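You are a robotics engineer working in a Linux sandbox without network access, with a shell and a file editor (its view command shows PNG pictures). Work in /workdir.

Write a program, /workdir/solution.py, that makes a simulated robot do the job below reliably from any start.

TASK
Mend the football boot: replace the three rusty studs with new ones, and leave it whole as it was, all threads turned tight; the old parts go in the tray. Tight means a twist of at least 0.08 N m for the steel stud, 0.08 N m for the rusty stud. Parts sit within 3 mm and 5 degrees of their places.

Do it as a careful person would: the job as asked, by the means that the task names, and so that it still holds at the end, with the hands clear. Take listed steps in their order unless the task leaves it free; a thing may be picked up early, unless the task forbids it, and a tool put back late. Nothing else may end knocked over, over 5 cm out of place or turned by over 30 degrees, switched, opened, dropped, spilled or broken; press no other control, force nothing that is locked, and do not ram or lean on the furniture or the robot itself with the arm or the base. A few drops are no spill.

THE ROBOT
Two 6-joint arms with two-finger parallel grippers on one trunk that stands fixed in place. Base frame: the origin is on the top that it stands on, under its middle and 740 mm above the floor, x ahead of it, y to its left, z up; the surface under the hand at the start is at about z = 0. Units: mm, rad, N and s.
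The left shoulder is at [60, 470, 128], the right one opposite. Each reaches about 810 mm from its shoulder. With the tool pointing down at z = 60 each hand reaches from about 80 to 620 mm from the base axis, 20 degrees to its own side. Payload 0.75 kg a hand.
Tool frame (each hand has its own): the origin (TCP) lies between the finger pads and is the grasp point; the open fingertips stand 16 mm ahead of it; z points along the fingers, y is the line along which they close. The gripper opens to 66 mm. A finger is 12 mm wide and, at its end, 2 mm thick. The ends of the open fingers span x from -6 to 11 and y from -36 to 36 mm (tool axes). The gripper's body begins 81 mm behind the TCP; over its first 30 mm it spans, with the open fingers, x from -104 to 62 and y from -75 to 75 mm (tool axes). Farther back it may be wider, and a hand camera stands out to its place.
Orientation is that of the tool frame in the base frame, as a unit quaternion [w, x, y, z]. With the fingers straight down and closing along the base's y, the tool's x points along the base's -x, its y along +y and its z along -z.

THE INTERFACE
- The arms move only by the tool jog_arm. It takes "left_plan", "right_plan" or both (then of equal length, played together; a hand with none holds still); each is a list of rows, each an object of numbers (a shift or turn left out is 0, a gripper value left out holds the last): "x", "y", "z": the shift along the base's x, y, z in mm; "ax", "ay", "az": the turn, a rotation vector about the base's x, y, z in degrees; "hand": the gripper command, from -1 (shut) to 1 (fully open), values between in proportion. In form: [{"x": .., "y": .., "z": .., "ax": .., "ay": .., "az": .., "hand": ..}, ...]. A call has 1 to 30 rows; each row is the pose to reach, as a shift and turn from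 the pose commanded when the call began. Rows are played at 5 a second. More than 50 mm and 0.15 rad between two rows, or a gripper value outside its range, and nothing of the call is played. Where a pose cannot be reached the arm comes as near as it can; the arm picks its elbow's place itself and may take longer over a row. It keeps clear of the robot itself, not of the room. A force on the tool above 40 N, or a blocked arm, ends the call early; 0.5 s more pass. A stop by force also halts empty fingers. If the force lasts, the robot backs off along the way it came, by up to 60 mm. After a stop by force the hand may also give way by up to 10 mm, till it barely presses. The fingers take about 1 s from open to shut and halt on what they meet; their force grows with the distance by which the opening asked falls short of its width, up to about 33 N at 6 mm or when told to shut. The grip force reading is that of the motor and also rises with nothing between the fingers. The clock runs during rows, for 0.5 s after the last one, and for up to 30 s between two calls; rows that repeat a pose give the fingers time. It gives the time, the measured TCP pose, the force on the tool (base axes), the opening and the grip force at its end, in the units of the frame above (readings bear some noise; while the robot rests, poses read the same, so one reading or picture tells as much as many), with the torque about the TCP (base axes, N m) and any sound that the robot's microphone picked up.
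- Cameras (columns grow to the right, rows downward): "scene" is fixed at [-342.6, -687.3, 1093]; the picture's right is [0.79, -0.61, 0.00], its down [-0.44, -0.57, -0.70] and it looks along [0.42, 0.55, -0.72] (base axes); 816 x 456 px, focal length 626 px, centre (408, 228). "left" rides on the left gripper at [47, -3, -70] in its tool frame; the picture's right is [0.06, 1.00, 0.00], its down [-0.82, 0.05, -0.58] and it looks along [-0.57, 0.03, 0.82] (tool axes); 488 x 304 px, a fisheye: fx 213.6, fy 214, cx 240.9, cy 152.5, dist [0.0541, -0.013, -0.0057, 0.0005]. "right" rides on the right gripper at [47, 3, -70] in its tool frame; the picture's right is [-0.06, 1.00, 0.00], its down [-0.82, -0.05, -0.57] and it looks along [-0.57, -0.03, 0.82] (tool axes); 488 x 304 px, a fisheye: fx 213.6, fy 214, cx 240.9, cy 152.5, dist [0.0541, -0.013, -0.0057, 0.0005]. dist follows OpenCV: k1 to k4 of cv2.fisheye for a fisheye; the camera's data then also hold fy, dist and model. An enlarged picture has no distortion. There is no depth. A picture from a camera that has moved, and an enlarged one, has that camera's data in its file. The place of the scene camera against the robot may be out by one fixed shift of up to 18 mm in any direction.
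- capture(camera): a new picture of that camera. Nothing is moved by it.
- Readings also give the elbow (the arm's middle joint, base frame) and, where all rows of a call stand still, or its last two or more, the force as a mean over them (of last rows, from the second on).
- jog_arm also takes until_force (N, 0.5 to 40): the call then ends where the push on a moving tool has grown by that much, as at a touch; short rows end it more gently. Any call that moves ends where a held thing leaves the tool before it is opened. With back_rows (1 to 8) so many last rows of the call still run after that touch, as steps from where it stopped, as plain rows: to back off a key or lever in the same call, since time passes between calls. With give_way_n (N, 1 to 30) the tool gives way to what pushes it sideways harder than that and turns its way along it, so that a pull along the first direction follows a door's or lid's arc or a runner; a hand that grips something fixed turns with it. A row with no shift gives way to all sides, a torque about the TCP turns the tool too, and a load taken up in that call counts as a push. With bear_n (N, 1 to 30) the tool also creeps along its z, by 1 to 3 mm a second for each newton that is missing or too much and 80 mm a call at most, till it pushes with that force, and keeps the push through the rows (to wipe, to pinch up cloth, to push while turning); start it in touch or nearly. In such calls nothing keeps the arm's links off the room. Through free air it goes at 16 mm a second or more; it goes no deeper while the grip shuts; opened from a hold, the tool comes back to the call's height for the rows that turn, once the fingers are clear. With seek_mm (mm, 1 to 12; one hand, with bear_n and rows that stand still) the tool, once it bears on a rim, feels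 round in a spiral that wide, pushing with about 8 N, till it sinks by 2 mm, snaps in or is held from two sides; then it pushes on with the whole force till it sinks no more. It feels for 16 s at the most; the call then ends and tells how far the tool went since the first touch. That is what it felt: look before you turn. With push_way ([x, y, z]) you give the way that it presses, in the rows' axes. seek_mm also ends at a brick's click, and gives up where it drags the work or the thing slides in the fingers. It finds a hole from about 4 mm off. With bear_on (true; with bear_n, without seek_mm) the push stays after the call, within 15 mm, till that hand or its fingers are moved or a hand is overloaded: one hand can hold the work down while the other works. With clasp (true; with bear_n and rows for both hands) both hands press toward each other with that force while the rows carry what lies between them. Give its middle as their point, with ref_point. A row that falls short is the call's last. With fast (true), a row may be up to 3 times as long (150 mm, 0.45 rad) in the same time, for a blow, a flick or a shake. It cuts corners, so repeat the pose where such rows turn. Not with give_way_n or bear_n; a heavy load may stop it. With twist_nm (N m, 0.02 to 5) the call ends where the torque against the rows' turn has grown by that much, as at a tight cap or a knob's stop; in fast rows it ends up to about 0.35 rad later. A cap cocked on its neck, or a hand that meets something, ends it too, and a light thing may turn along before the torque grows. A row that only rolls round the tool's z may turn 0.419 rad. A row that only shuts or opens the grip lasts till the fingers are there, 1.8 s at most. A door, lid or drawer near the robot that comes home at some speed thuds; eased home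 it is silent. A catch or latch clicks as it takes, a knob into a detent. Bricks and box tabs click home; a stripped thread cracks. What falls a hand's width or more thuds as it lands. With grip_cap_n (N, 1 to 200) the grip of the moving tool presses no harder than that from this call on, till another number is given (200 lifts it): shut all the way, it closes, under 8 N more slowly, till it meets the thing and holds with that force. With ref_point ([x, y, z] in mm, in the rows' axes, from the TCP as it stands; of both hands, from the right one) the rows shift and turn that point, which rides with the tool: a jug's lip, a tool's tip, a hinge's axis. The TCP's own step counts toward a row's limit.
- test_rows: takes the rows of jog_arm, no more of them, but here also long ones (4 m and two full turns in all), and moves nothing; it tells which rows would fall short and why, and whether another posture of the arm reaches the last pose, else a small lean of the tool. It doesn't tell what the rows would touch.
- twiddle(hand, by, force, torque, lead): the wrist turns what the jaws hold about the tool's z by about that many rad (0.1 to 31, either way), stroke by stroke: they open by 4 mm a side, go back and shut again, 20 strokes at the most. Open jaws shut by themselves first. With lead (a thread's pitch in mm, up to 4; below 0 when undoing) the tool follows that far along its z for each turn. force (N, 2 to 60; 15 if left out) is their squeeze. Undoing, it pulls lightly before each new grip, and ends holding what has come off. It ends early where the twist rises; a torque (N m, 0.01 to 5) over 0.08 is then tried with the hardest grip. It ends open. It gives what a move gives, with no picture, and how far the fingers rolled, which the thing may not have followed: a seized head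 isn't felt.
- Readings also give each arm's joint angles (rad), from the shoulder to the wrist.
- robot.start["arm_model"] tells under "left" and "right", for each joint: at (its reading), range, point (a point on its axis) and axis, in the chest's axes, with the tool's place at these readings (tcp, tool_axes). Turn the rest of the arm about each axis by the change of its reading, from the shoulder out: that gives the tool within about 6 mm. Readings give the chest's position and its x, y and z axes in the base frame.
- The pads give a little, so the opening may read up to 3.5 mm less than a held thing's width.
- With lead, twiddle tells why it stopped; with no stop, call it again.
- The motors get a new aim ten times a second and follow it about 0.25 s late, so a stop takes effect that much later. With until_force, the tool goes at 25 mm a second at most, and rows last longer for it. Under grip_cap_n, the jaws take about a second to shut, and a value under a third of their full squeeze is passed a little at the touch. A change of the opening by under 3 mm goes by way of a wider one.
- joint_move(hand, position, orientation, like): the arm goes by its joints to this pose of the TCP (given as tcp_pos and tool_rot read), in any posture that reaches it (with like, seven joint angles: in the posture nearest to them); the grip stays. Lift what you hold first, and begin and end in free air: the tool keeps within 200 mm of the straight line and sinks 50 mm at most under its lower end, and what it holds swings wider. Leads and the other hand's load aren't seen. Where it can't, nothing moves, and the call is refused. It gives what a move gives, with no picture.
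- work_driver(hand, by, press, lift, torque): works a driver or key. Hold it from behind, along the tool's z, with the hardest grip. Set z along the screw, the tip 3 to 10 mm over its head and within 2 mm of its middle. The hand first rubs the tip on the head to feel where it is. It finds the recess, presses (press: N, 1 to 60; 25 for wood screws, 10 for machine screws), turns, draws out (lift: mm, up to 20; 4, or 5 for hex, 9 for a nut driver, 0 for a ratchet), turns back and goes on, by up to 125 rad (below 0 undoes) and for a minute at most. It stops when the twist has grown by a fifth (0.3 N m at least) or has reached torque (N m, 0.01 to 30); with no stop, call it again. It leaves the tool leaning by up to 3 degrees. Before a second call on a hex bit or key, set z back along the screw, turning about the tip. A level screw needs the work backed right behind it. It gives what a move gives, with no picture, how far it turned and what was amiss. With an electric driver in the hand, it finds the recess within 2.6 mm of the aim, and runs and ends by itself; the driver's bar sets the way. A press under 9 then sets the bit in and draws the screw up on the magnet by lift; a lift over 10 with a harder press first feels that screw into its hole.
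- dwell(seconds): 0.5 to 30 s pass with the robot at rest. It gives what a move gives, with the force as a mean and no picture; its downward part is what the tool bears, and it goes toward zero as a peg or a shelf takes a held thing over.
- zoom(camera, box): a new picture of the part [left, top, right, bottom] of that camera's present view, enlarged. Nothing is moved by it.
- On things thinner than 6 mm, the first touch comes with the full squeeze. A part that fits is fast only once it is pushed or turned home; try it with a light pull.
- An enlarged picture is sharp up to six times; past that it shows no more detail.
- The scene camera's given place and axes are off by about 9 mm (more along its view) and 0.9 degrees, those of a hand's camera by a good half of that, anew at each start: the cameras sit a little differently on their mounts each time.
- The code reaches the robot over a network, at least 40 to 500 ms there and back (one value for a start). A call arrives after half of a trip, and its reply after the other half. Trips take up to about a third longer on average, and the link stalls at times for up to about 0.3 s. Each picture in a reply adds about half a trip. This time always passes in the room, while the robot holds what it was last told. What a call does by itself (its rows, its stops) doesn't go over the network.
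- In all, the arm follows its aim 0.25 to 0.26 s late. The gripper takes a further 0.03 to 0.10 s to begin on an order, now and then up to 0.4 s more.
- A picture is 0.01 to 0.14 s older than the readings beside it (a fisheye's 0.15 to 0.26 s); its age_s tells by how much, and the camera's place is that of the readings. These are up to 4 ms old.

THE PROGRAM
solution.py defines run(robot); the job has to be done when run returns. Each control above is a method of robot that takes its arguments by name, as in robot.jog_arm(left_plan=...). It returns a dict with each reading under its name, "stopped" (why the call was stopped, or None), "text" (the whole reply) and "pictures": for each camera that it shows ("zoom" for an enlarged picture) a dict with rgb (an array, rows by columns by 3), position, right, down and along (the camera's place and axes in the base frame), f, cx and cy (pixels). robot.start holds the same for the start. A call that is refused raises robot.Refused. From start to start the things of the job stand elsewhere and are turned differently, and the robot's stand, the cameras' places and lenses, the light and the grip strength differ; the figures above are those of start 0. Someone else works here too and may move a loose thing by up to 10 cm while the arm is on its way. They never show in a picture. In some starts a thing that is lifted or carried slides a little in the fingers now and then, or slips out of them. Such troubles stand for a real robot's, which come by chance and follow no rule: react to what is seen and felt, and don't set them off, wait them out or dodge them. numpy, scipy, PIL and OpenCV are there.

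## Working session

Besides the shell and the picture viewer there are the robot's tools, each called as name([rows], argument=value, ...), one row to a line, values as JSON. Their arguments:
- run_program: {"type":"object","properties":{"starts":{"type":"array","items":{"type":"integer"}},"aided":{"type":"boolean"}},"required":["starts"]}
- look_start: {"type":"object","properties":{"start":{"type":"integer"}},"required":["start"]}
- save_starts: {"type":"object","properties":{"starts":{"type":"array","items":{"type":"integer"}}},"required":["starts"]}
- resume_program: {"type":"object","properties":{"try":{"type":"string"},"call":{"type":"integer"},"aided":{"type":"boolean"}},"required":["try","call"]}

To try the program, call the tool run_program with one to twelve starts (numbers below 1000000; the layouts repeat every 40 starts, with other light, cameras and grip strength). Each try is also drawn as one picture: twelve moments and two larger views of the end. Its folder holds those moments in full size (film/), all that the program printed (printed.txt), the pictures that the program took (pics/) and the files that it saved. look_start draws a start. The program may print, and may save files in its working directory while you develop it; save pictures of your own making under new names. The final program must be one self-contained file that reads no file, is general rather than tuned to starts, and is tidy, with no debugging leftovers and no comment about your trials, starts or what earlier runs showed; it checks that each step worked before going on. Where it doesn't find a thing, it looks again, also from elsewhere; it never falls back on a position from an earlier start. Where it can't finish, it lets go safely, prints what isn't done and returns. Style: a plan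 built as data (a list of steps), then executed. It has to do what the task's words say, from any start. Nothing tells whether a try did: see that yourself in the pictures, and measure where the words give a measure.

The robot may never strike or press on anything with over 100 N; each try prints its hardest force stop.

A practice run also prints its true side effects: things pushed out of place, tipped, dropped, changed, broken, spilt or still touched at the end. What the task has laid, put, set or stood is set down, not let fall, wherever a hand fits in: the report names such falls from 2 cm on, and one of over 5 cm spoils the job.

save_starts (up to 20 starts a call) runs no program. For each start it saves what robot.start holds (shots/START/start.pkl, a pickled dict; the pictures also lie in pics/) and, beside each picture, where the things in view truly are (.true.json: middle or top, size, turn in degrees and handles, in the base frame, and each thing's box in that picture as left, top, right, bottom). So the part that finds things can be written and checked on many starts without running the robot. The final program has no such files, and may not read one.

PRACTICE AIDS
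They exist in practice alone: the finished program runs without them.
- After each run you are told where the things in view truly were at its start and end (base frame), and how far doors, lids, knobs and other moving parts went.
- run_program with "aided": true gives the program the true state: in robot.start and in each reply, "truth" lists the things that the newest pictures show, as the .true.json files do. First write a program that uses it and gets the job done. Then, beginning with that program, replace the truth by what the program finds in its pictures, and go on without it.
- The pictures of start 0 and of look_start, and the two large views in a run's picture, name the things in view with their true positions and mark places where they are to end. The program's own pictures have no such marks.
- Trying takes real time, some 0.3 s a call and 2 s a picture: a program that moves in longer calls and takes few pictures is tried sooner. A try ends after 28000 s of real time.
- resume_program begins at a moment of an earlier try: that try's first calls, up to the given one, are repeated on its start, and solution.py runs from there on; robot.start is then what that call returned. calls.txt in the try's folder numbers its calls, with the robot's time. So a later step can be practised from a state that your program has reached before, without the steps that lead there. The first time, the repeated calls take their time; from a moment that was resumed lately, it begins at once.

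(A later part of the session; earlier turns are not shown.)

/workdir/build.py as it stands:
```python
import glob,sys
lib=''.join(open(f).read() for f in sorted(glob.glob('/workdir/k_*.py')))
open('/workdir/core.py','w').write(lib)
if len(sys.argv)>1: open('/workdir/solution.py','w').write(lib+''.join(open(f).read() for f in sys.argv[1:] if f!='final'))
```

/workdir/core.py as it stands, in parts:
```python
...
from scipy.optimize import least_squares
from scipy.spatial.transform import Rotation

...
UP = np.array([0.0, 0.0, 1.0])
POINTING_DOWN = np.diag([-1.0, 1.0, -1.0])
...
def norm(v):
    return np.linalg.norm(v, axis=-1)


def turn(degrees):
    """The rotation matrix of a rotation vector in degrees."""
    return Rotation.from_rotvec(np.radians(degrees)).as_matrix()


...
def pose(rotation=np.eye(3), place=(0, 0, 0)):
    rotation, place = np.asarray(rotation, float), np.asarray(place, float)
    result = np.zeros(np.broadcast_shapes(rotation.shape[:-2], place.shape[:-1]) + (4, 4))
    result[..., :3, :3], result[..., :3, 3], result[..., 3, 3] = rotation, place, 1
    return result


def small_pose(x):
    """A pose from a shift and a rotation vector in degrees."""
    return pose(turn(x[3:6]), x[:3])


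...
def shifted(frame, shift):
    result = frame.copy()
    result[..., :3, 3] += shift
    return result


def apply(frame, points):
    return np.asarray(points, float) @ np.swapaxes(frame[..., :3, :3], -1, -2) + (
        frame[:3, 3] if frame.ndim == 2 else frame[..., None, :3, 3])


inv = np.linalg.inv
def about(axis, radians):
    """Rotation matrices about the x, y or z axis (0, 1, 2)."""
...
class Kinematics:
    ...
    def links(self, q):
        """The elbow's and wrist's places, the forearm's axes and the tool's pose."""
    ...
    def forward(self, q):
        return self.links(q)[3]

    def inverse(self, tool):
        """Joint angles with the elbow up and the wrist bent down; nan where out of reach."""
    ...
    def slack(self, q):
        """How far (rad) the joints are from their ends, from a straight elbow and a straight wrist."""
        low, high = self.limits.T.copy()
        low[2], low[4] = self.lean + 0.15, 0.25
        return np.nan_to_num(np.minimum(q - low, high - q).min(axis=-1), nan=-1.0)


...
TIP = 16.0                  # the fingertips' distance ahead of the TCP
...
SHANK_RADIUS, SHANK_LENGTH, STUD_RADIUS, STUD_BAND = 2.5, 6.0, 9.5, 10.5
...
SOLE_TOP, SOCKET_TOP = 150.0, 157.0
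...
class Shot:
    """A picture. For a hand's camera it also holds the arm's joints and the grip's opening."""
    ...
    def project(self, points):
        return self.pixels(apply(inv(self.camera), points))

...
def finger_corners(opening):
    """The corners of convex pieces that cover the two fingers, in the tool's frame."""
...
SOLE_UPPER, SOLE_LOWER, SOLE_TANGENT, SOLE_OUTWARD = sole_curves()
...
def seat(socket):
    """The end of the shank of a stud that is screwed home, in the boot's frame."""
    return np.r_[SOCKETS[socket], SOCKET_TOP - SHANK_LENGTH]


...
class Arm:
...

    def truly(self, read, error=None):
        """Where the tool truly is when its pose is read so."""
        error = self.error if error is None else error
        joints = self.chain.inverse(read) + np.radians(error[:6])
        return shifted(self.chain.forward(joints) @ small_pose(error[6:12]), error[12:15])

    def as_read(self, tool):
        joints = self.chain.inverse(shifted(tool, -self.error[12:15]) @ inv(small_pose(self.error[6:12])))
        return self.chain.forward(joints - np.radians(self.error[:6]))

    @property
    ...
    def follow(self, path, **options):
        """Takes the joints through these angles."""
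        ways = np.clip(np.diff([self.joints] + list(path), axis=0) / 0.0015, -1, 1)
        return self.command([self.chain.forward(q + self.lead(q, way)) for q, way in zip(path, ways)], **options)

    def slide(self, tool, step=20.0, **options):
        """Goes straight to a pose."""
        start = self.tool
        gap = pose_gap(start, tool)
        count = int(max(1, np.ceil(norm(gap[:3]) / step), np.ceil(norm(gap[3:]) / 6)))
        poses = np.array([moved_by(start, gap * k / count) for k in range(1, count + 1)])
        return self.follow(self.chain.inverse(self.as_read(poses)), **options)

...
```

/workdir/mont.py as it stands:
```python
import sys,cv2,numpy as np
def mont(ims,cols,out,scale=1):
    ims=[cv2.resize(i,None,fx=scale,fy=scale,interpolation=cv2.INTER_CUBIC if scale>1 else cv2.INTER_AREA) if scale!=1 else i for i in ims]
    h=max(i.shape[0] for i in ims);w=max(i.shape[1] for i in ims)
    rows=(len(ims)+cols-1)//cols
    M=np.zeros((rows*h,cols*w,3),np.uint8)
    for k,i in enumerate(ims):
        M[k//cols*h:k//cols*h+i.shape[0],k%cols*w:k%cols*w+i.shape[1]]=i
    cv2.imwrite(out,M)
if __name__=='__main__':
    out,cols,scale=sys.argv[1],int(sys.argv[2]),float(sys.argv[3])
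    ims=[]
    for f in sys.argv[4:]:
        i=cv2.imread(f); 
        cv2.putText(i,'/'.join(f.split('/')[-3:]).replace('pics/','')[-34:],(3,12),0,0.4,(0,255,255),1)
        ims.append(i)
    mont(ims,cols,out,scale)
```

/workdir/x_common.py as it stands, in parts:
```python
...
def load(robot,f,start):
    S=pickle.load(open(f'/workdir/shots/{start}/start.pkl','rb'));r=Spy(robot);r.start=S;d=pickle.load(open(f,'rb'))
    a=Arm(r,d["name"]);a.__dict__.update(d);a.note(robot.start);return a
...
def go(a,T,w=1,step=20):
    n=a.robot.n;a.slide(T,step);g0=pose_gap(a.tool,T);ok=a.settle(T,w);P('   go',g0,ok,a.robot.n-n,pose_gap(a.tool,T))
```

View /workdir/v/a.png

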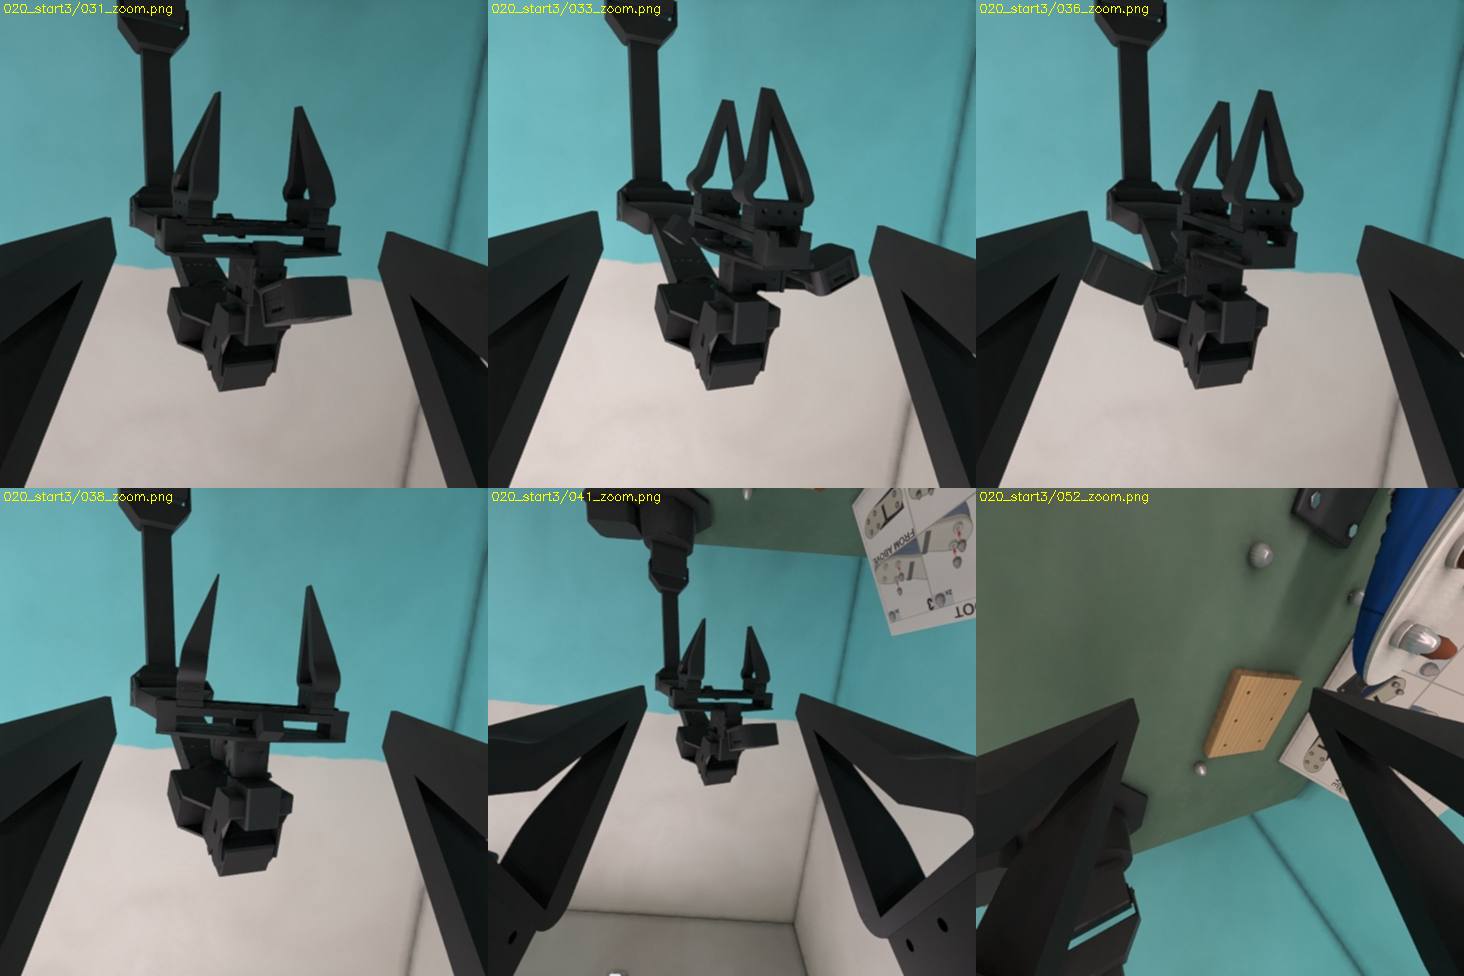

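View /workdir/v/b.png

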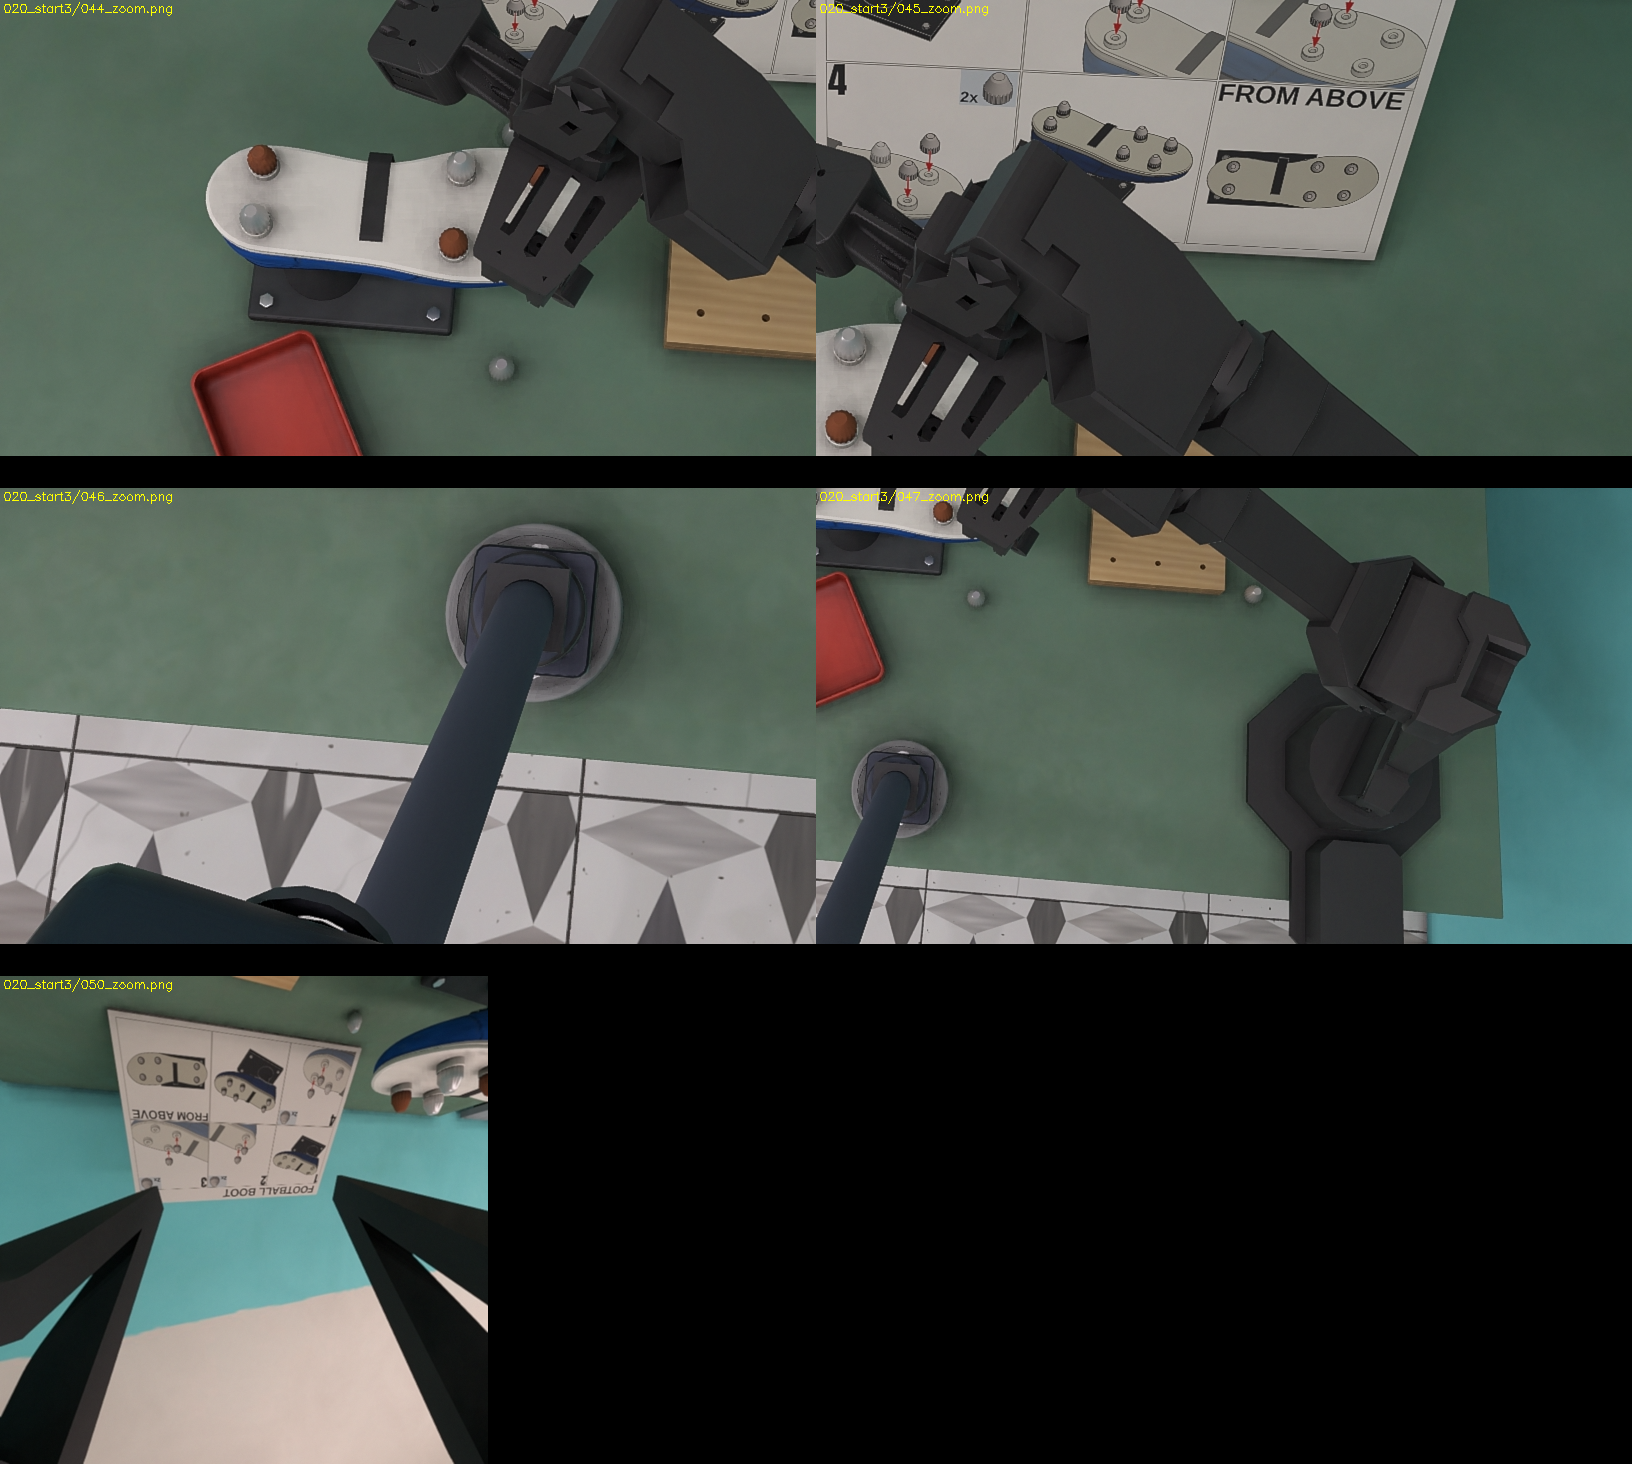

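```bash
cd /workdir && cat > ov.py <<'E'
import pickle,itertools,numpy as np,cv2
from core import *
from mont import mont
def shot(d):
    s=Shot.__new__(Shot);s.__dict__.update(d);return s
def drawbox(im,s,T,lo,hi,k=1,col=(0,255,255)):
    c=np.array(list(itertools.product(*zip(lo,hi))),float);p=(s.project(apply(T,c))*k).astype(int)
    for i in range(8):
        for b in(1,2,4):
            if not i&b: cv2.line(im,tuple(p[i]),tuple(p[i|b]),col,1,cv2.LINE_AA)
if __name__=='__main__':
    out=pickle.load(open('runs/020_start3/out.pkl','rb'));ims=[]
    for d,T,k in out[:4]:
        s=shot(d);im=cv2.resize((255*(s.rgb[...,::-1]/255.)**.55).astype(np.uint8),None,fx=1.6,fy=1.6,interpolation=cv2.INTER_CUBIC)
        for c in finger_corners(66):
            cv2.polylines(im,[cv2.convexHull((s.project(apply(T,c))*1.6).astype(np.int32))],True,(0,255,0))
        drawbox(im,s,T,(-22,-75,-107),(33,75,-81),1.6);drawbox(im,s,T,(-104,-22,-140),(-55,22,-85),1.6,(0,0,255));drawbox(im,s,T,(35,-10,-92),(62,10,-66),1.6,(255,0,255))
        drawbox(im,s,T,(-30,-30,-215),(30,30,-107),1.6,(255,0,0))
        ims.append(im[100:660,120:700])
    mont(ims,2,'v/a.png')
E
python3 ov.py
```

```text
(no output)
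```

View /workdir/v/a.png

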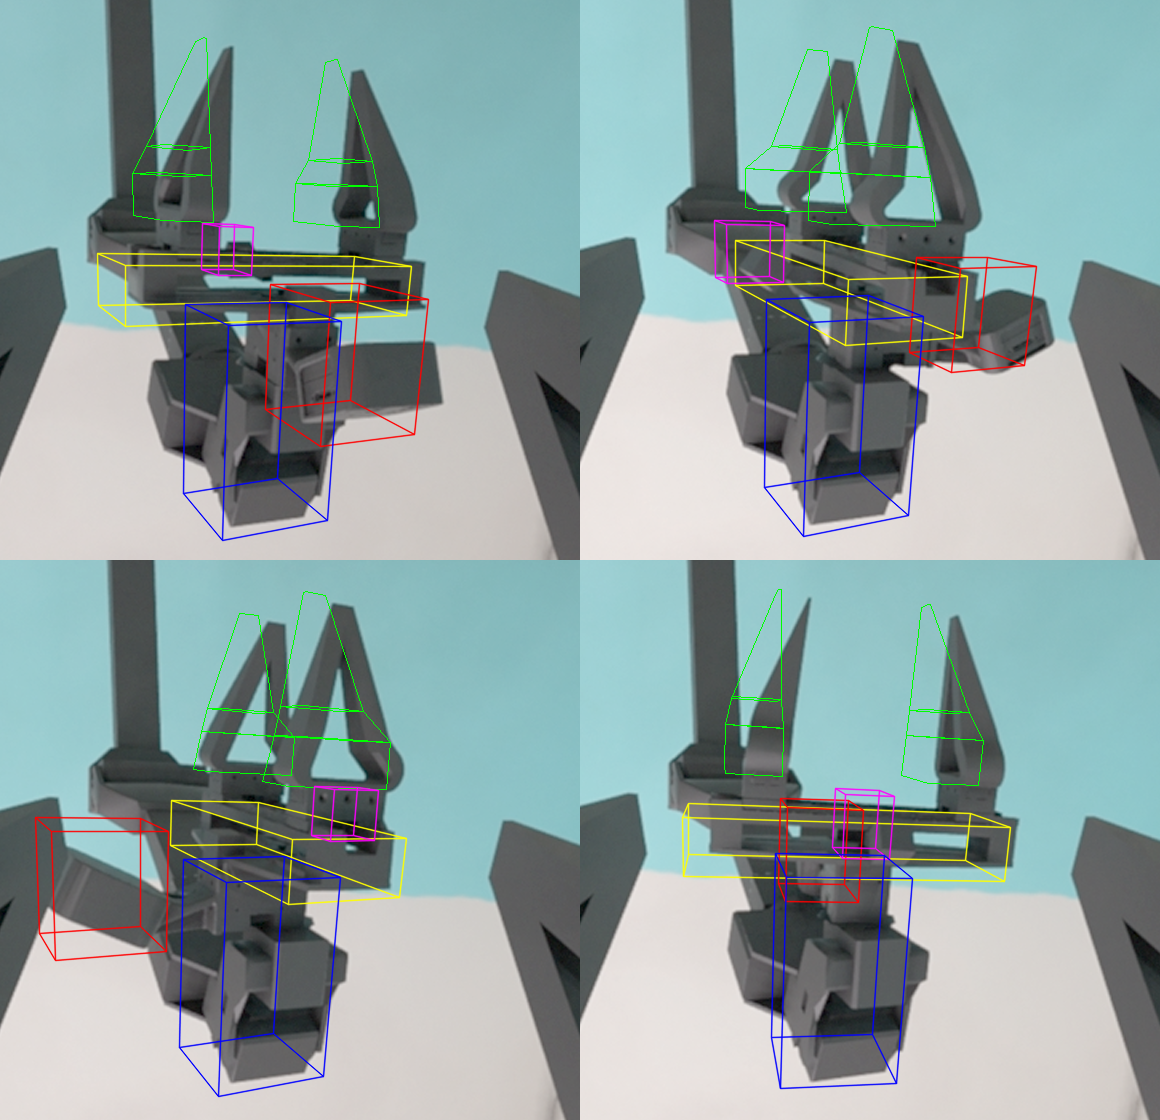

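```bash
cd /workdir && python3 - <<'E'
s=open('k_10_geometry.py').read()
s=s.replace("from scipy.spatial.transform","from scipy.sparse.csgraph import shortest_path\nfrom scipy.spatial.transform")
open('k_10_geometry.py','w').write(s)
s=open('k_30_arm.py').read()
s=s.replace('''        joints = self.chain.inverse(shifted(tool, -self.error[12:15]) @ inv(small_pose(self.error[6:12])))
        return self.chain.forward(joints - np.radians(self.error[:6]))
''','''        return self.chain.forward(self.joints_for(tool))
''').replace('''    def truly(self, read, error=None):
        """Where the tool truly is when its pose is read so."""
        error = self.error if error is None else error
        joints = self.chain.inverse(read) + np.radians(error[:6])
        return shifted(self.chain.forward(joints) @ small_pose(error[6:12]), error[12:15])
''','''    def links(self, joints, error=None):
        """Where the elbow, the wrist and the tool truly are when the joints are read so."""
        error = self.error if error is None else error
        elbow, wrist, _, tool = self.chain.links(joints + np.radians(error[:6]))
        return elbow + error[12:], wrist + error[12:], shifted(tool @ small_pose(error[6:12]), error[12:])

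    def truly(self, read, error=None):
        """Where the tool truly is when its pose is read so."""
        return self.links(self.chain.inverse(read), error)[2]

    def joints_for(self, tool):
        """How the joints read when the tool truly is there."""
        joints = self.chain.inverse(shifted(tool, -self.error[12:]) @ inv(small_pose(self.error[6:12])))
        return joints - np.radians(self.error[:6])
''').replace("self.follow(self.chain.inverse(self.as_read(poses)), **options)","self.follow(self.joints_for(poses), **options)")
open('k_30_arm.py','w').write(s)
E
cat > k_40_room.py <<'E'


# ---------------------------------------------------------------------------------------------
# What stands on the table, and ways for an arm to move clear of it.
# ---------------------------------------------------------------------------------------------

TRAY_HALF, TRAY_FLOOR = np.array([65.0, 50.0, 14.0]), 4.0
BLOCK_HALF = np.array([65.0, 50.0, 9.0])
LEAFLET_WIDTH, LEAFLET_LENGTH, LEAFLET_LEAN = 420.0, 305.0, 30.0
TALLEST = 275.0


def hand_balls(opening):
    """Balls (x, y, z, radius) that cover the hand, in the tool's frame."""
    balls = [[0, y, -93, 27] for y in (-58, -29, 0, 29, 58)] + [[0, 0, z, 38] for z in (-130, -165)]
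    balls += [[50, 0, -78, 18], [-84, -8, -112, 28], [-84, 8, -112, 28], [-52, 0, -125, 26]]
    for z in (16, 9, 1, -8, -18, -30, -45, -60):
        low, high, thick = (np.interp(z, (-45, -30, 16), size) for size in ((-20, -11, -1.8), (31, 20, 8), (24, 21, 1.4)))
        balls += [[x, side * (opening / 2 + y), z, 0.06 * (TIP - z)]
                  for side in (-1, 1) for x in (low, (low + high) / 2, high) for y in (0, thick)]
    return np.array(balls, float)


def sole_distances(reach=260):
    """A map, one cell a millimetre, of the distance to the sole's rim; below zero inside."""
    inside = np.zeros((2 * reach + 1, 2 * reach + 1), np.uint8)
    cv2.fillPoly(inside, [np.round(SOLE_UPPER[:, 1::-1] + reach).astype(np.int32)], 1)
    return cv2.distanceTransform(1 - inside, cv2.DIST_L2, 5) - cv2.distanceTransform(inside, cv2.DIST_L2, 5)


class Stud:
    """A stud's frame has its origin at the end of the shank and its z toward the tip of the head."""

    def __init__(self, frame, rusty, socket=None):
        self.frame, self.rusty, self.socket = frame, rusty, socket
        self.in_tray = False

    @property
    def middle(self):
        return apply(self.frame, [0, 0, 13])


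class Room:
    """Things are boxes with rounded edges: (frame, half sizes, radius of the rounding)."""

    SOLE = sole_distances()

    def __init__(self, shoulders):
        self.boot = self.tray = self.block = self.leaflet = None
        self.surveyed = False
        self.studs = []
        self.robot = [(pose(place=[0, 0, 10]), (8, 8, 0), 44), (pose(turn([0, -20, 0])), (0, 0, 900), 34)]
        for shoulder in shoulders:
            foot = pose(place=np.r_[shoulder[:2], 0])
            self.robot += [(shifted(foot @ pose(turn([0, 0, yaw])), 0), (102, 42, 22), 0) for yaw in (0, 45, 90, 135)]
            self.robot += [(foot, (0, 0, 110), 72), (shifted(foot, [-130, 0, 0]), (75, 60, 75), 0)]

    def solids(self, without=None):
        solids = list(self.robot)
        if not self.surveyed:
            return solids + [(pose(), (900, 900, TALLEST), 0)]
        solids += [(self.boot @ pose(place=[0, 48, 0]), (55, 62, 12), 0), (self.boot @ pose(place=[0, 55, 0]), (8, 25, 80), 30)]
        solids += [(stud.frame @ pose(place=[0, 0, 13]), (0, 0, 4), STUD_RADIUS) for stud in self.studs if stud is not without]
        if self.block is not None:
            solids.append((shifted(self.block, BLOCK_HALF * UP), BLOCK_HALF, 0))
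        if self.leaflet is not None:
            panel = self.leaflet @ pose(turn([0, LEAFLET_LEAN, 0])) @ pose(place=[40, 0, LEAFLET_LENGTH / 2])
            solids += [(panel, (40, LEAFLET_WIDTH / 2, LEAFLET_LENGTH / 2), 2),
                       (self.leaflet @ pose(place=[130, 0, 0]), (70, LEAFLET_WIDTH / 2, 100), 2)]
        if self.tray is not None:
            for axis, side in ((0, -1), (0, 1), (1, -1), (1, 1)):
                across = np.eye(3)[axis]
                wall = pose(place=TRAY_HALF * UP + side * across * (TRAY_HALF - 4))
                solids.append((self.tray @ wall, np.where(across, 4, TRAY_HALF), 0))
        return solids

    def distance(self, points, without=None):
        """How far points are from the nearest thing above the table."""
        flat = np.reshape(points, (-1, 3))
        nearest = np.full(len(flat), 99.0)
        for frame, half, radius in self.solids(without):
            near = np.flatnonzero(norm(flat - frame[:3, 3]) < norm(half) + radius + 70)
            beyond = np.abs((flat[near] - frame[:3, 3]) @ frame[:3, :3]) - half
            nearest[near] = np.minimum(nearest[near], outside(beyond) - radius)
        if self.surveyed:
            local = apply(inv(self.boot), flat)
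            cell = np.clip(np.round(local[:, :2] + len(self.SOLE) // 2), 0, len(self.SOLE) - 1).astype(int)
            beyond = np.c_[self.SOLE[cell[:, 0], cell[:, 1]], np.maximum(local[:, 2] - SOLE_TOP - 1, 70 - local[:, 2])]
            nearest = np.minimum(nearest, outside(beyond))
        return nearest.reshape(np.shape(points)[:-1])

    def clearance(self, arm, joints, opening, without=None, load=None):
        """The arm's least distance to anything, for each row of joint angles; -99 where it cannot go."""
        result = np.full(len(joints), -99.0)
        able = arm.chain.slack(joints) > 0.03
        elbow, wrist, tool = arm.links(joints[able])
        balls = hand_balls(opening)
        if load is not None:
            balls = np.vstack([balls, np.r_[apply(load, [0, 0, 12]), 12]])
        hand = apply(tool, balls[:, :3])
        forearm = wrist[:, None] + (elbow - wrist)[:, None] * np.linspace(0, 0.8, 6)[:, None]
        points, radii = np.concatenate([hand, forearm], axis=1), np.r_[balls[:, 3], 48, 48, 42, 32, 32, 32]
        gaps = np.minimum(self.distance(points, without), points[..., 2] + 4) - radii
        upper = (elbow - arm.chain.shoulder)[:, None]
        from_shoulder = hand[:, :11] - arm.chain.shoulder
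        part = np.clip(np.sum(from_shoulder * upper, axis=2, keepdims=True) / arm.chain.upper ** 2, 0, 1)
        own = norm(from_shoulder - part * upper) - radii[:11] - 30
        result[able] = np.minimum(gaps.min(axis=1), own.min(axis=1))
        return result

    def in_sight(self, eyes, target, without=None, width=8.0):
        """Whether nothing stands between each of these places and the target."""
        part = np.linspace(0.06, 0.95, 24)[:, None]
        return np.all(self.distance(target + (eyes[:, None] - target) * part, without) > width * (1 - part.T), axis=1)

    def way(self, arm, goal, opening, without=None, load=None):
        """Joint angles that lead from where the arm is to `goal`, clear of everything; None if there are none."""
        ends = np.array([arm.joints, goal])
        at_ends = self.clearance(arm, ends, opening, without, load)

        def between(a, b):
            return np.linspace(a, b, int(np.max(np.abs(b - a) * [45, 45, 35, 20, 20, 8])) + 2)

        def free(path):
            needed = np.min(np.maximum(at_ends, 0) - 1.5 + 25 * norm(path[:, None, :5] - ends[:, :5]), axis=1)
            inner = path[np.all(norm(path[:, None] - ends) > 0.04, axis=1)]
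            return np.all(self.clearance(arm, inner, opening, without, load) > np.minimum(needed, 18)[
                np.all(norm(path[:, None] - ends) > 0.04, axis=1)])

        chance = np.random.default_rng(0)
        nodes, blocked = ends, set()
        for spread in (0, 0.12, 0.25, 0.5):
            if spread:
                more = ends[0] + np.clip(chance.uniform(-0.5, 1.5, (150, 1)), 0, 1) * (ends[1] - ends[0])
                more += spread * (chance.normal(size=(150, 6)) * [0.6, 0.6, 1, 1, 1, 0.5] - [0, 1, 0.5, 0, 0, 0])
                nodes = np.vstack([nodes, more[self.clearance(arm, more, opening, without, load) > 22][:40]])
            length = norm((nodes[:, None] - nodes) * [1, 1, 0.8, 0.4, 0.4, 0.1]) + 0.05
            for _ in range(150):
                for a, b in blocked:
                    length[a, b] = length[b, a] = 0
                before = shortest_path(length, indices=1, return_predecessors=True)[1]
                if before[0] < 0:
                    break
                stops = [0]
                while stops[-1] != 1:
                    stops.append(before[stops[-1]])
                bad = {(a, b) for a, b in zip(stops, stops[1:]) if not free(between(nodes[a], nodes[b]))}
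                if not bad:
                    return nodes[stops]
                blocked |= bad
        return None


def outside(beyond):
    """The distance to a box, from how far a point lies beyond each pair of its faces."""
    return norm(np.maximum(beyond, 0)) + np.minimum(beyond.max(axis=-1), 0)


# ---------------------------------------------------------------------------------------------
# Ways to hold a stud. A hold is the stud's pose in the tool's frame.
# ---------------------------------------------------------------------------------------------

HELD_OPENING, OPENING = 18.0, 32.0
BACK_OFF = 40.0
SLANTS = np.array([0, 10, 20, 30, 38, 45, 52, 60, 68, 78, 90, 102, 114])
SLANTS = np.r_[SLANTS, -SLANTS[1:]]


def hold_at(slant):
    """The hold in which the fingers lie at this angle (degrees) to the stud's axis."""
    pinch = [1.2 + 1.8 * min(1, abs(slant) / 45), 0, TIP - 4.5]
    return pose(place=pinch) @ pose(turn([0, slant, 0]) @ POINTING_DOWN) @ pose(place=[0, 0, -STUD_BAND])


HOLDS = np.array([hold_at(slant) for slant in SLANTS])
AROUND = pose(about(2, np.radians(np.arange(0, 360, 10))))


def backed_off(tool, distance=BACK_OFF):
    return tool @ pose(place=[0, 0, -distance])


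def reaches(room, arm, frame, holds, without=None):
    """For each hold and each turn about the axis of a stud at `frame`: the tool's pose, and what it costs.

    The open hand must have room there and on its way back, and the shut one on its way up.
    """
    tools = frame @ AROUND @ inv(holds)[:, None]
    flat = tools.reshape(-1, 4, 4)
    joints = arm.joints_for(flat)
    gap = room.clearance(arm, joints, OPENING, without)
    for moved, opening in ((backed_off(flat, 15), OPENING), (backed_off(flat), OPENING),
                           (shifted(flat, 12 * UP), HELD_OPENING), (shifted(flat, 30 * UP), HELD_OPENING)):
        some = gap > 0
        there = arm.joints_for(moved[some])
        steady = np.abs(there - joints[some]).max(axis=1) < 0.6
        gap[some] = np.minimum(gap[some], np.where(steady, room.clearance(arm, there, opening, without), -99))
    cost = 12 / (np.clip(gap, 0, 15) + 1) + 0.1 / np.clip(arm.chain.slack(joints), 0.03, 0.3)
    return tools, np.where(gap > 1, cost, np.inf).reshape(tools.shape[:2])
E
python3 build.py; cat > feas.py <<'E'
import json,pickle,time,sys
from core import *
np.set_printoptions(precision=1,suppress=True,linewidth=220)
def truth(s):
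    T={}
    for c in ('scene','left','right'):
        for t in json.load(open(f'shots/{s}/pics/000_{c}.true.json'))['things']: T[(t['name'],tuple(t.get('centre',t.get('top'))))]=t
    return list(T.values())
class R: pass
def world(s):
    r=R();r.start=pickle.load(open(f'shots/{s}/start.pkl','rb'));arms=[Arm(r,n) for n in('left','right')]
    room=Room([a.chain.shoulder for a in arms]);room.surveyed=True;T=truth(s)
    h=max((t['centre'] for t in T if 'rusty' in t['name']),key=lambda c:c[1]);room.boot=pose(place=[h[0]-21,h[1]-95,0])
    for t in T:
        if t['name']=='tray': room.tray=pose(turn([0,0,t['yaw']]),t['centre'][:2]+[0])
        if t['name']=='leaflet': room.leaflet=pose(turn([0,0,t['yaw']+90]),t['centre'][:2]+[0])@pose(place=[-96,0,0])
    for k in range(6): room.studs.append(Stud(room.boot@pose(place=seat(k)),k in(1,2,5),k))
    loose=[t for t in T if 'stud' in t['name'] and t['centre'][2]<50]
    return arms,room,loose
def show(c): 
    m=c.min(1);return ' '.join('%d:%.1f'%(SLANTS[i],m[i]) for i in np.argsort(SLANTS) if np.isfinite(m[i]))
if __name__=='__main__':
  for s in map(int,sys.argv[1:]):
    arms,room,loose=world(s);print('==',s,room.boot[:2,3])
    for k in(1,2,5):
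        for a in arms:
            t=time.time();_,c=reaches(room,a,room.boot@pose(place=seat(k)+[0,0,5]),HOLDS,room.studs[k]);print(' socket',k,a.name,show(c))
    for t in loose:
        for yaw in ([0] if t['tilt']==0 else range(0,360,45)):
            F=pose(turn([0,0,yaw])@turn([0,t['tilt'],0]),t['centre'])@pose(place=[0,0,-13])
            for a in arms:
                t0=time.time();c=show(reaches(room,a,F,HOLDS)[1])
                if c or a.name=='right': print(' stud',t['centre'],t['tilt'],yaw,a.name,c)
  print(time.time()-t0)
E
python3 feas.py 1 26 27 | cut -c1-230
```

```text
== 1 [240. -35.]
 socket 1 left -52:2.2 -45:1.5 -38:1.5 -30:1.5 30:1.6 38:1.6 45:1.6 52:2.0 60:5.2
 socket 1 right -90:4.5 -78:1.6 -68:1.5 -60:1.5 -52:1.5 -45:1.5 -38:1.5 -30:1.5 -20:1.4 -10:1.4 0:1.3 10:1.4 20:1.5 30:1.6 38:1.6 45:1.6 52:1.6 60:1.5 68:1.5 78:2.0
 socket 2 left -78:2.0 -68:1.5 -60:1.5 -52:1.5 -45:1.5 -38:1.5 -30:1.5 -20:1.4 -10:1.4 10:1.4 20:1.5 30:1.6 38:1.6 45:1.6 52:1.6 60:1.5 68:1.5 78:2.0
 socket 2 right -90:3.0 -78:1.6 -68:1.5 -60:1.5 -52:1.5 -45:1.5 -38:1.5 -30:1.5 -20:1.4 -10:1.4 0:1.3 10:1.4 20:1.5 30:1.6 38:1.6 45:1.6 52:1.6 60:1.5 68:1.5 78:1.8 90:4.0
 socket 5 left -90:2.5 -78:1.6 -68:1.5 -60:1.5 -52:1.5 -45:1.5 -38:1.5 -30:1.5 -20:1.4 -10:1.4 0:1.3 10:1.4 20:1.5 30:1.6 38:1.6 45:1.6 52:1.6 60:1.5 68:1.5 78:1.7 90:3.2
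 socket 5 right -68:1.9 -60:1.5 -52:1.5 -45:1.5 -38:1.5 -30:1.5 -20:1.4 -10:1.4 10:1.4 20:1.5 30:1.6 38:1.6 45:1.6 52:1.6 60:1.5 68:1.5
 stud [165.0, -383.0, 10.0] 90 0 right -102:3.4 -90:2.5 -78:2.1 -68:1.7 -60:2.0 -52:2.2 -45:2.5 -38:2.7 45:1.8 52:1.7 60:1.7 68:1.7 78:1.6 90:1.8 102:3.4
 stud [165.0, -383.0, 10.0] 90 45 right -68:2.4 -60:2.7 -52:2.8 -45:3.0 -38:3.1 45:1.8 52:1.7 60:1.7 68:1.7 78:1.6 90:2.8
 stud [165.0, -383.0, 10.0] 90 90 right -102:3.4 -90:1.9 -78:1.7 -68:1.7 -60:1.8 -52:2.0 -45:2.2 -38:2.5 45:1.8 52:1.7 60:1.7 68:1.7 78:1.6 90:1.9 102:3.4
 stud [165.0, -383.0, 10.0] 90 135 right -114:2.3 -102:2.1 -90:2.8 -78:3.4 -68:3.9 -60:4.3 -52:2.5 -45:2.6 -38:4.8 45:2.5 52:2.5 60:3.2 68:3.8 78:3.4 90:2.8 102:2.7 114:2.4
 stud [165.0, -383.0, 10.0] 90 180 right -114:1.7 -102:1.6 -90:1.5 -78:3.4 78:3.4 90:2.2 102:2.1 114:1.8
 stud [165.0, -383.0, 10.0] 90 225 right -114:1.7 -102:1.6 -90:2.1 114:2.5
 stud [165.0, -383.0, 10.0] 90 270 right -114:1.7 -102:1.6 -90:1.9 -78:3.4 -68:5.6 78:3.4 90:1.9 102:1.6 114:1.7
 stud [165.0, -383.0, 10.0] 90 315 right -114:3.8 -102:3.4 -90:2.8 -78:3.4 -68:2.3 -60:2.4 -52:2.5 -45:2.6 -38:4.8 45:2.5 52:2.5 60:2.4 68:2.3 78:2.7 90:2.8 102:3.4 114:4.0
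 stud [224.0, -223.0, 13.0] 0 0 right -45:1.7 -38:1.6 -30:1.6 -20:1.5 -10:1.6 20:2.1 30:1.7 38:1.7 45:1.7 52:1.7
 stud [125.0, -188.0, 13.0] 0 0 left -45:4.9 -38:1.6 -30:1.6 -20:2.9 30:1.7 38:1.7 45:1.7 52:3.8
 stud [125.0, -188.0, 13.0] 0 0 right -45:1.7 -38:1.6 -30:1.6 -20:1.5 -10:1.5 0:1.4 10:1.5 20:1.6 30:1.7 38:1.7 45:1.7 52:1.7
== 26 [290. 115.]
 socket 1 left -78:2.7 -68:2.6 -60:2.5 -52:1.6 -45:1.5 -38:1.5 -30:1.5 -20:1.4 -10:1.4 0:1.3 10:1.4 20:1.5 30:1.6 38:1.6 45:1.6 52:1.8 60:2.5 68:2.6 78:2.6
 socket 1 right -90:3.4 -78:1.6 -68:1.5 -60:1.5 -52:1.5 -45:1.5 -38:1.5 -30:1.5 -20:1.4 -10:1.4 10:1.4 20:1.5 30:1.6 38:1.6 45:1.6 52:1.6 60:1.5 68:1.5 78:1.9 90:4.7
 socket 2 left -90:2.5 -78:1.6 -68:1.5 -60:1.5 -52:1.5 -45:1.5 -38:1.5 -30:1.5 -20:1.4 -10:1.4 0:1.3 10:1.4 20:1.5 30:1.6 38:1.6 45:1.6 52:1.6 60:1.5 68:1.5 78:1.8 90:3.5
 socket 2 right -90:2.7 -78:1.6 -68:1.5 -60:1.5 -52:1.5 -45:1.5 -38:1.5 -30:1.5 -20:1.4 20:1.5 30:1.6 38:1.6 45:1.6 52:1.6 60:1.5 68:1.5 78:1.8 90:3.7
 socket 5 left -90:2.5 -78:1.6 -68:1.5 -60:1.5 -52:1.5 -45:1.5 -38:1.5 -30:1.5 -20:1.4 -10:1.4 0:1.3 10:1.4 20:1.5 30:1.6 38:1.6 45:1.6 52:1.6 60:1.5 68:1.5 78:1.8 90:3.5
 socket 5 right 52:1.7 60:5.2
 stud [413.0, 111.0, 13.0] 0 0 left -45:1.7 -38:1.6 -30:1.6 -20:1.5 -10:1.5 0:1.4 10:1.5 20:1.6 30:1.7 38:1.7 45:1.7 52:1.7
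 stud [413.0, 111.0, 13.0] 0 0 right -45:3.0 45:3.6 52:2.5
 stud [352.0, -57.0, 13.0] 0 0 right -45:1.7 -38:1.6 -30:1.6 -20:1.5 -10:1.8 20:3.2 30:1.7 38:1.7 45:1.7 52:1.7
 stud [282.0, -72.0, 13.0] 0 0 left -45:1.7 -38:1.6 -30:1.6 -20:2.2 30:1.9 38:1.7 45:1.7 52:1.7
 stud [282.0, -72.0, 13.0] 0 0 right -45:1.7 -38:1.6 -30:1.6 -20:1.5 -10:2.5 30:1.7 38:1.7 45:1.7 52:1.7
== 27 [290. -85.]
 socket 1 left -45:1.5 45:1.9 52:2.0 60:5.0
 socket 1 right -90:4.5 -78:1.6 -68:1.5 -60:1.5 -52:1.5 -45:1.5 -38:1.5 -30:1.5 -20:1.4 -10:1.4 0:1.3 10:1.4 20:1.5 30:1.6 38:1.6 45:1.6 52:1.6 60:1.5 68:1.5 78:1.9
 socket 2 left -90:2.5 -78:1.6 -68:1.5 -60:1.5 -52:1.5 -45:1.5 -38:1.5 -30:1.5 30:1.6 38:1.6 45:1.6 52:1.6 60:1.5 68:1.5 78:1.8 90:3.5
 socket 2 right -90:2.5 -78:1.6 -68:1.5 -60:1.5 -52:1.5 -45:1.5 -38:1.5 -30:1.5 -20:1.4 -10:1.4 0:1.3 10:1.4 20:1.5 30:1.6 38:1.6 45:1.6 52:1.6 60:1.5 68:1.5 78:1.8 90:3.5
 socket 5 left -90:2.5 -78:1.6 -68:1.5 -60:1.5 -52:1.5 -45:1.5 -38:1.5 -30:1.5 -20:1.4 -10:1.4 0:1.3 10:1.4 20:1.5 30:1.6 38:1.6 45:1.6 52:1.6 60:1.5 68:1.5 78:1.7 90:3.4
 socket 5 right -78:2.0 -68:1.5 -60:1.5 -52:1.5 -45:1.5 -38:1.5 -30:1.5 -20:1.4 -10:1.4 10:1.4 20:1.5 30:1.6 38:1.6 45:1.6 52:1.6 60:1.5 68:1.5 78:2.4
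 stud [225.0, -394.0, 13.0] 0 0 right -45:1.7 -38:1.6 -30:1.6 -20:1.5 -10:1.5 0:1.4 10:1.5 20:1.6 30:1.7 38:1.7 45:1.7 52:1.7
 stud [394.0, -238.0, 13.0] 0 0 right -45:1.7 -38:1.6 -30:1.6 -20:1.5 -10:1.5 0:1.4 10:1.5 20:1.6 30:1.7 38:1.7 45:1.7 52:1.7
 stud [428.0, -312.0, 10.0] 114 0 right -114:1.4 -102:2.2 114:2.4
 stud [428.0, -312.0, 10.0] 114 45 right -114:1.4 -102:1.6 -90:3.6 102:3.5 114:1.7
 stud [428.0, -312.0, 10.0] 114 90 right -114:1.4 -102:1.5 -90:2.0 -78:3.9 90:2.0 102:1.6 114:1.4
 stud [428.0, -312.0, 10.0] 114 135 right -114:1.4 -102:1.5 -90:1.5 -78:3.1 102:2.8 114:1.4
 stud [428.0, -312.0, 10.0] 114 180 right -102:1.5 -90:1.7 -78:2.3 -68:2.4 68:3.1 78:2.3 90:1.7 102:1.5 114:1.4
 stud [428.0, -312.0, 10.0] 114 225 right -114:1.7 -102:1.5 -90:1.7 -78:2.1 -68:1.8 -60:1.6 68:1.8 78:2.1 90:1.7 102:1.5 114:1.4
 stud [428.0, -312.0, 10.0] 114 270 right -114:1.4 -102:1.5 -90:1.5 -78:1.6 -68:1.6 -60:2.1 68:1.7 78:1.6 90:1.5 102:1.5 114:1.4
 stud [428.0, -312.0, 10.0] 114 315 right -114:1.4 -102:1.5 -90:2.0 -78:3.1 -68:6.3 90:2.9 102:1.9 114:1.4
0.0494227409362793
```

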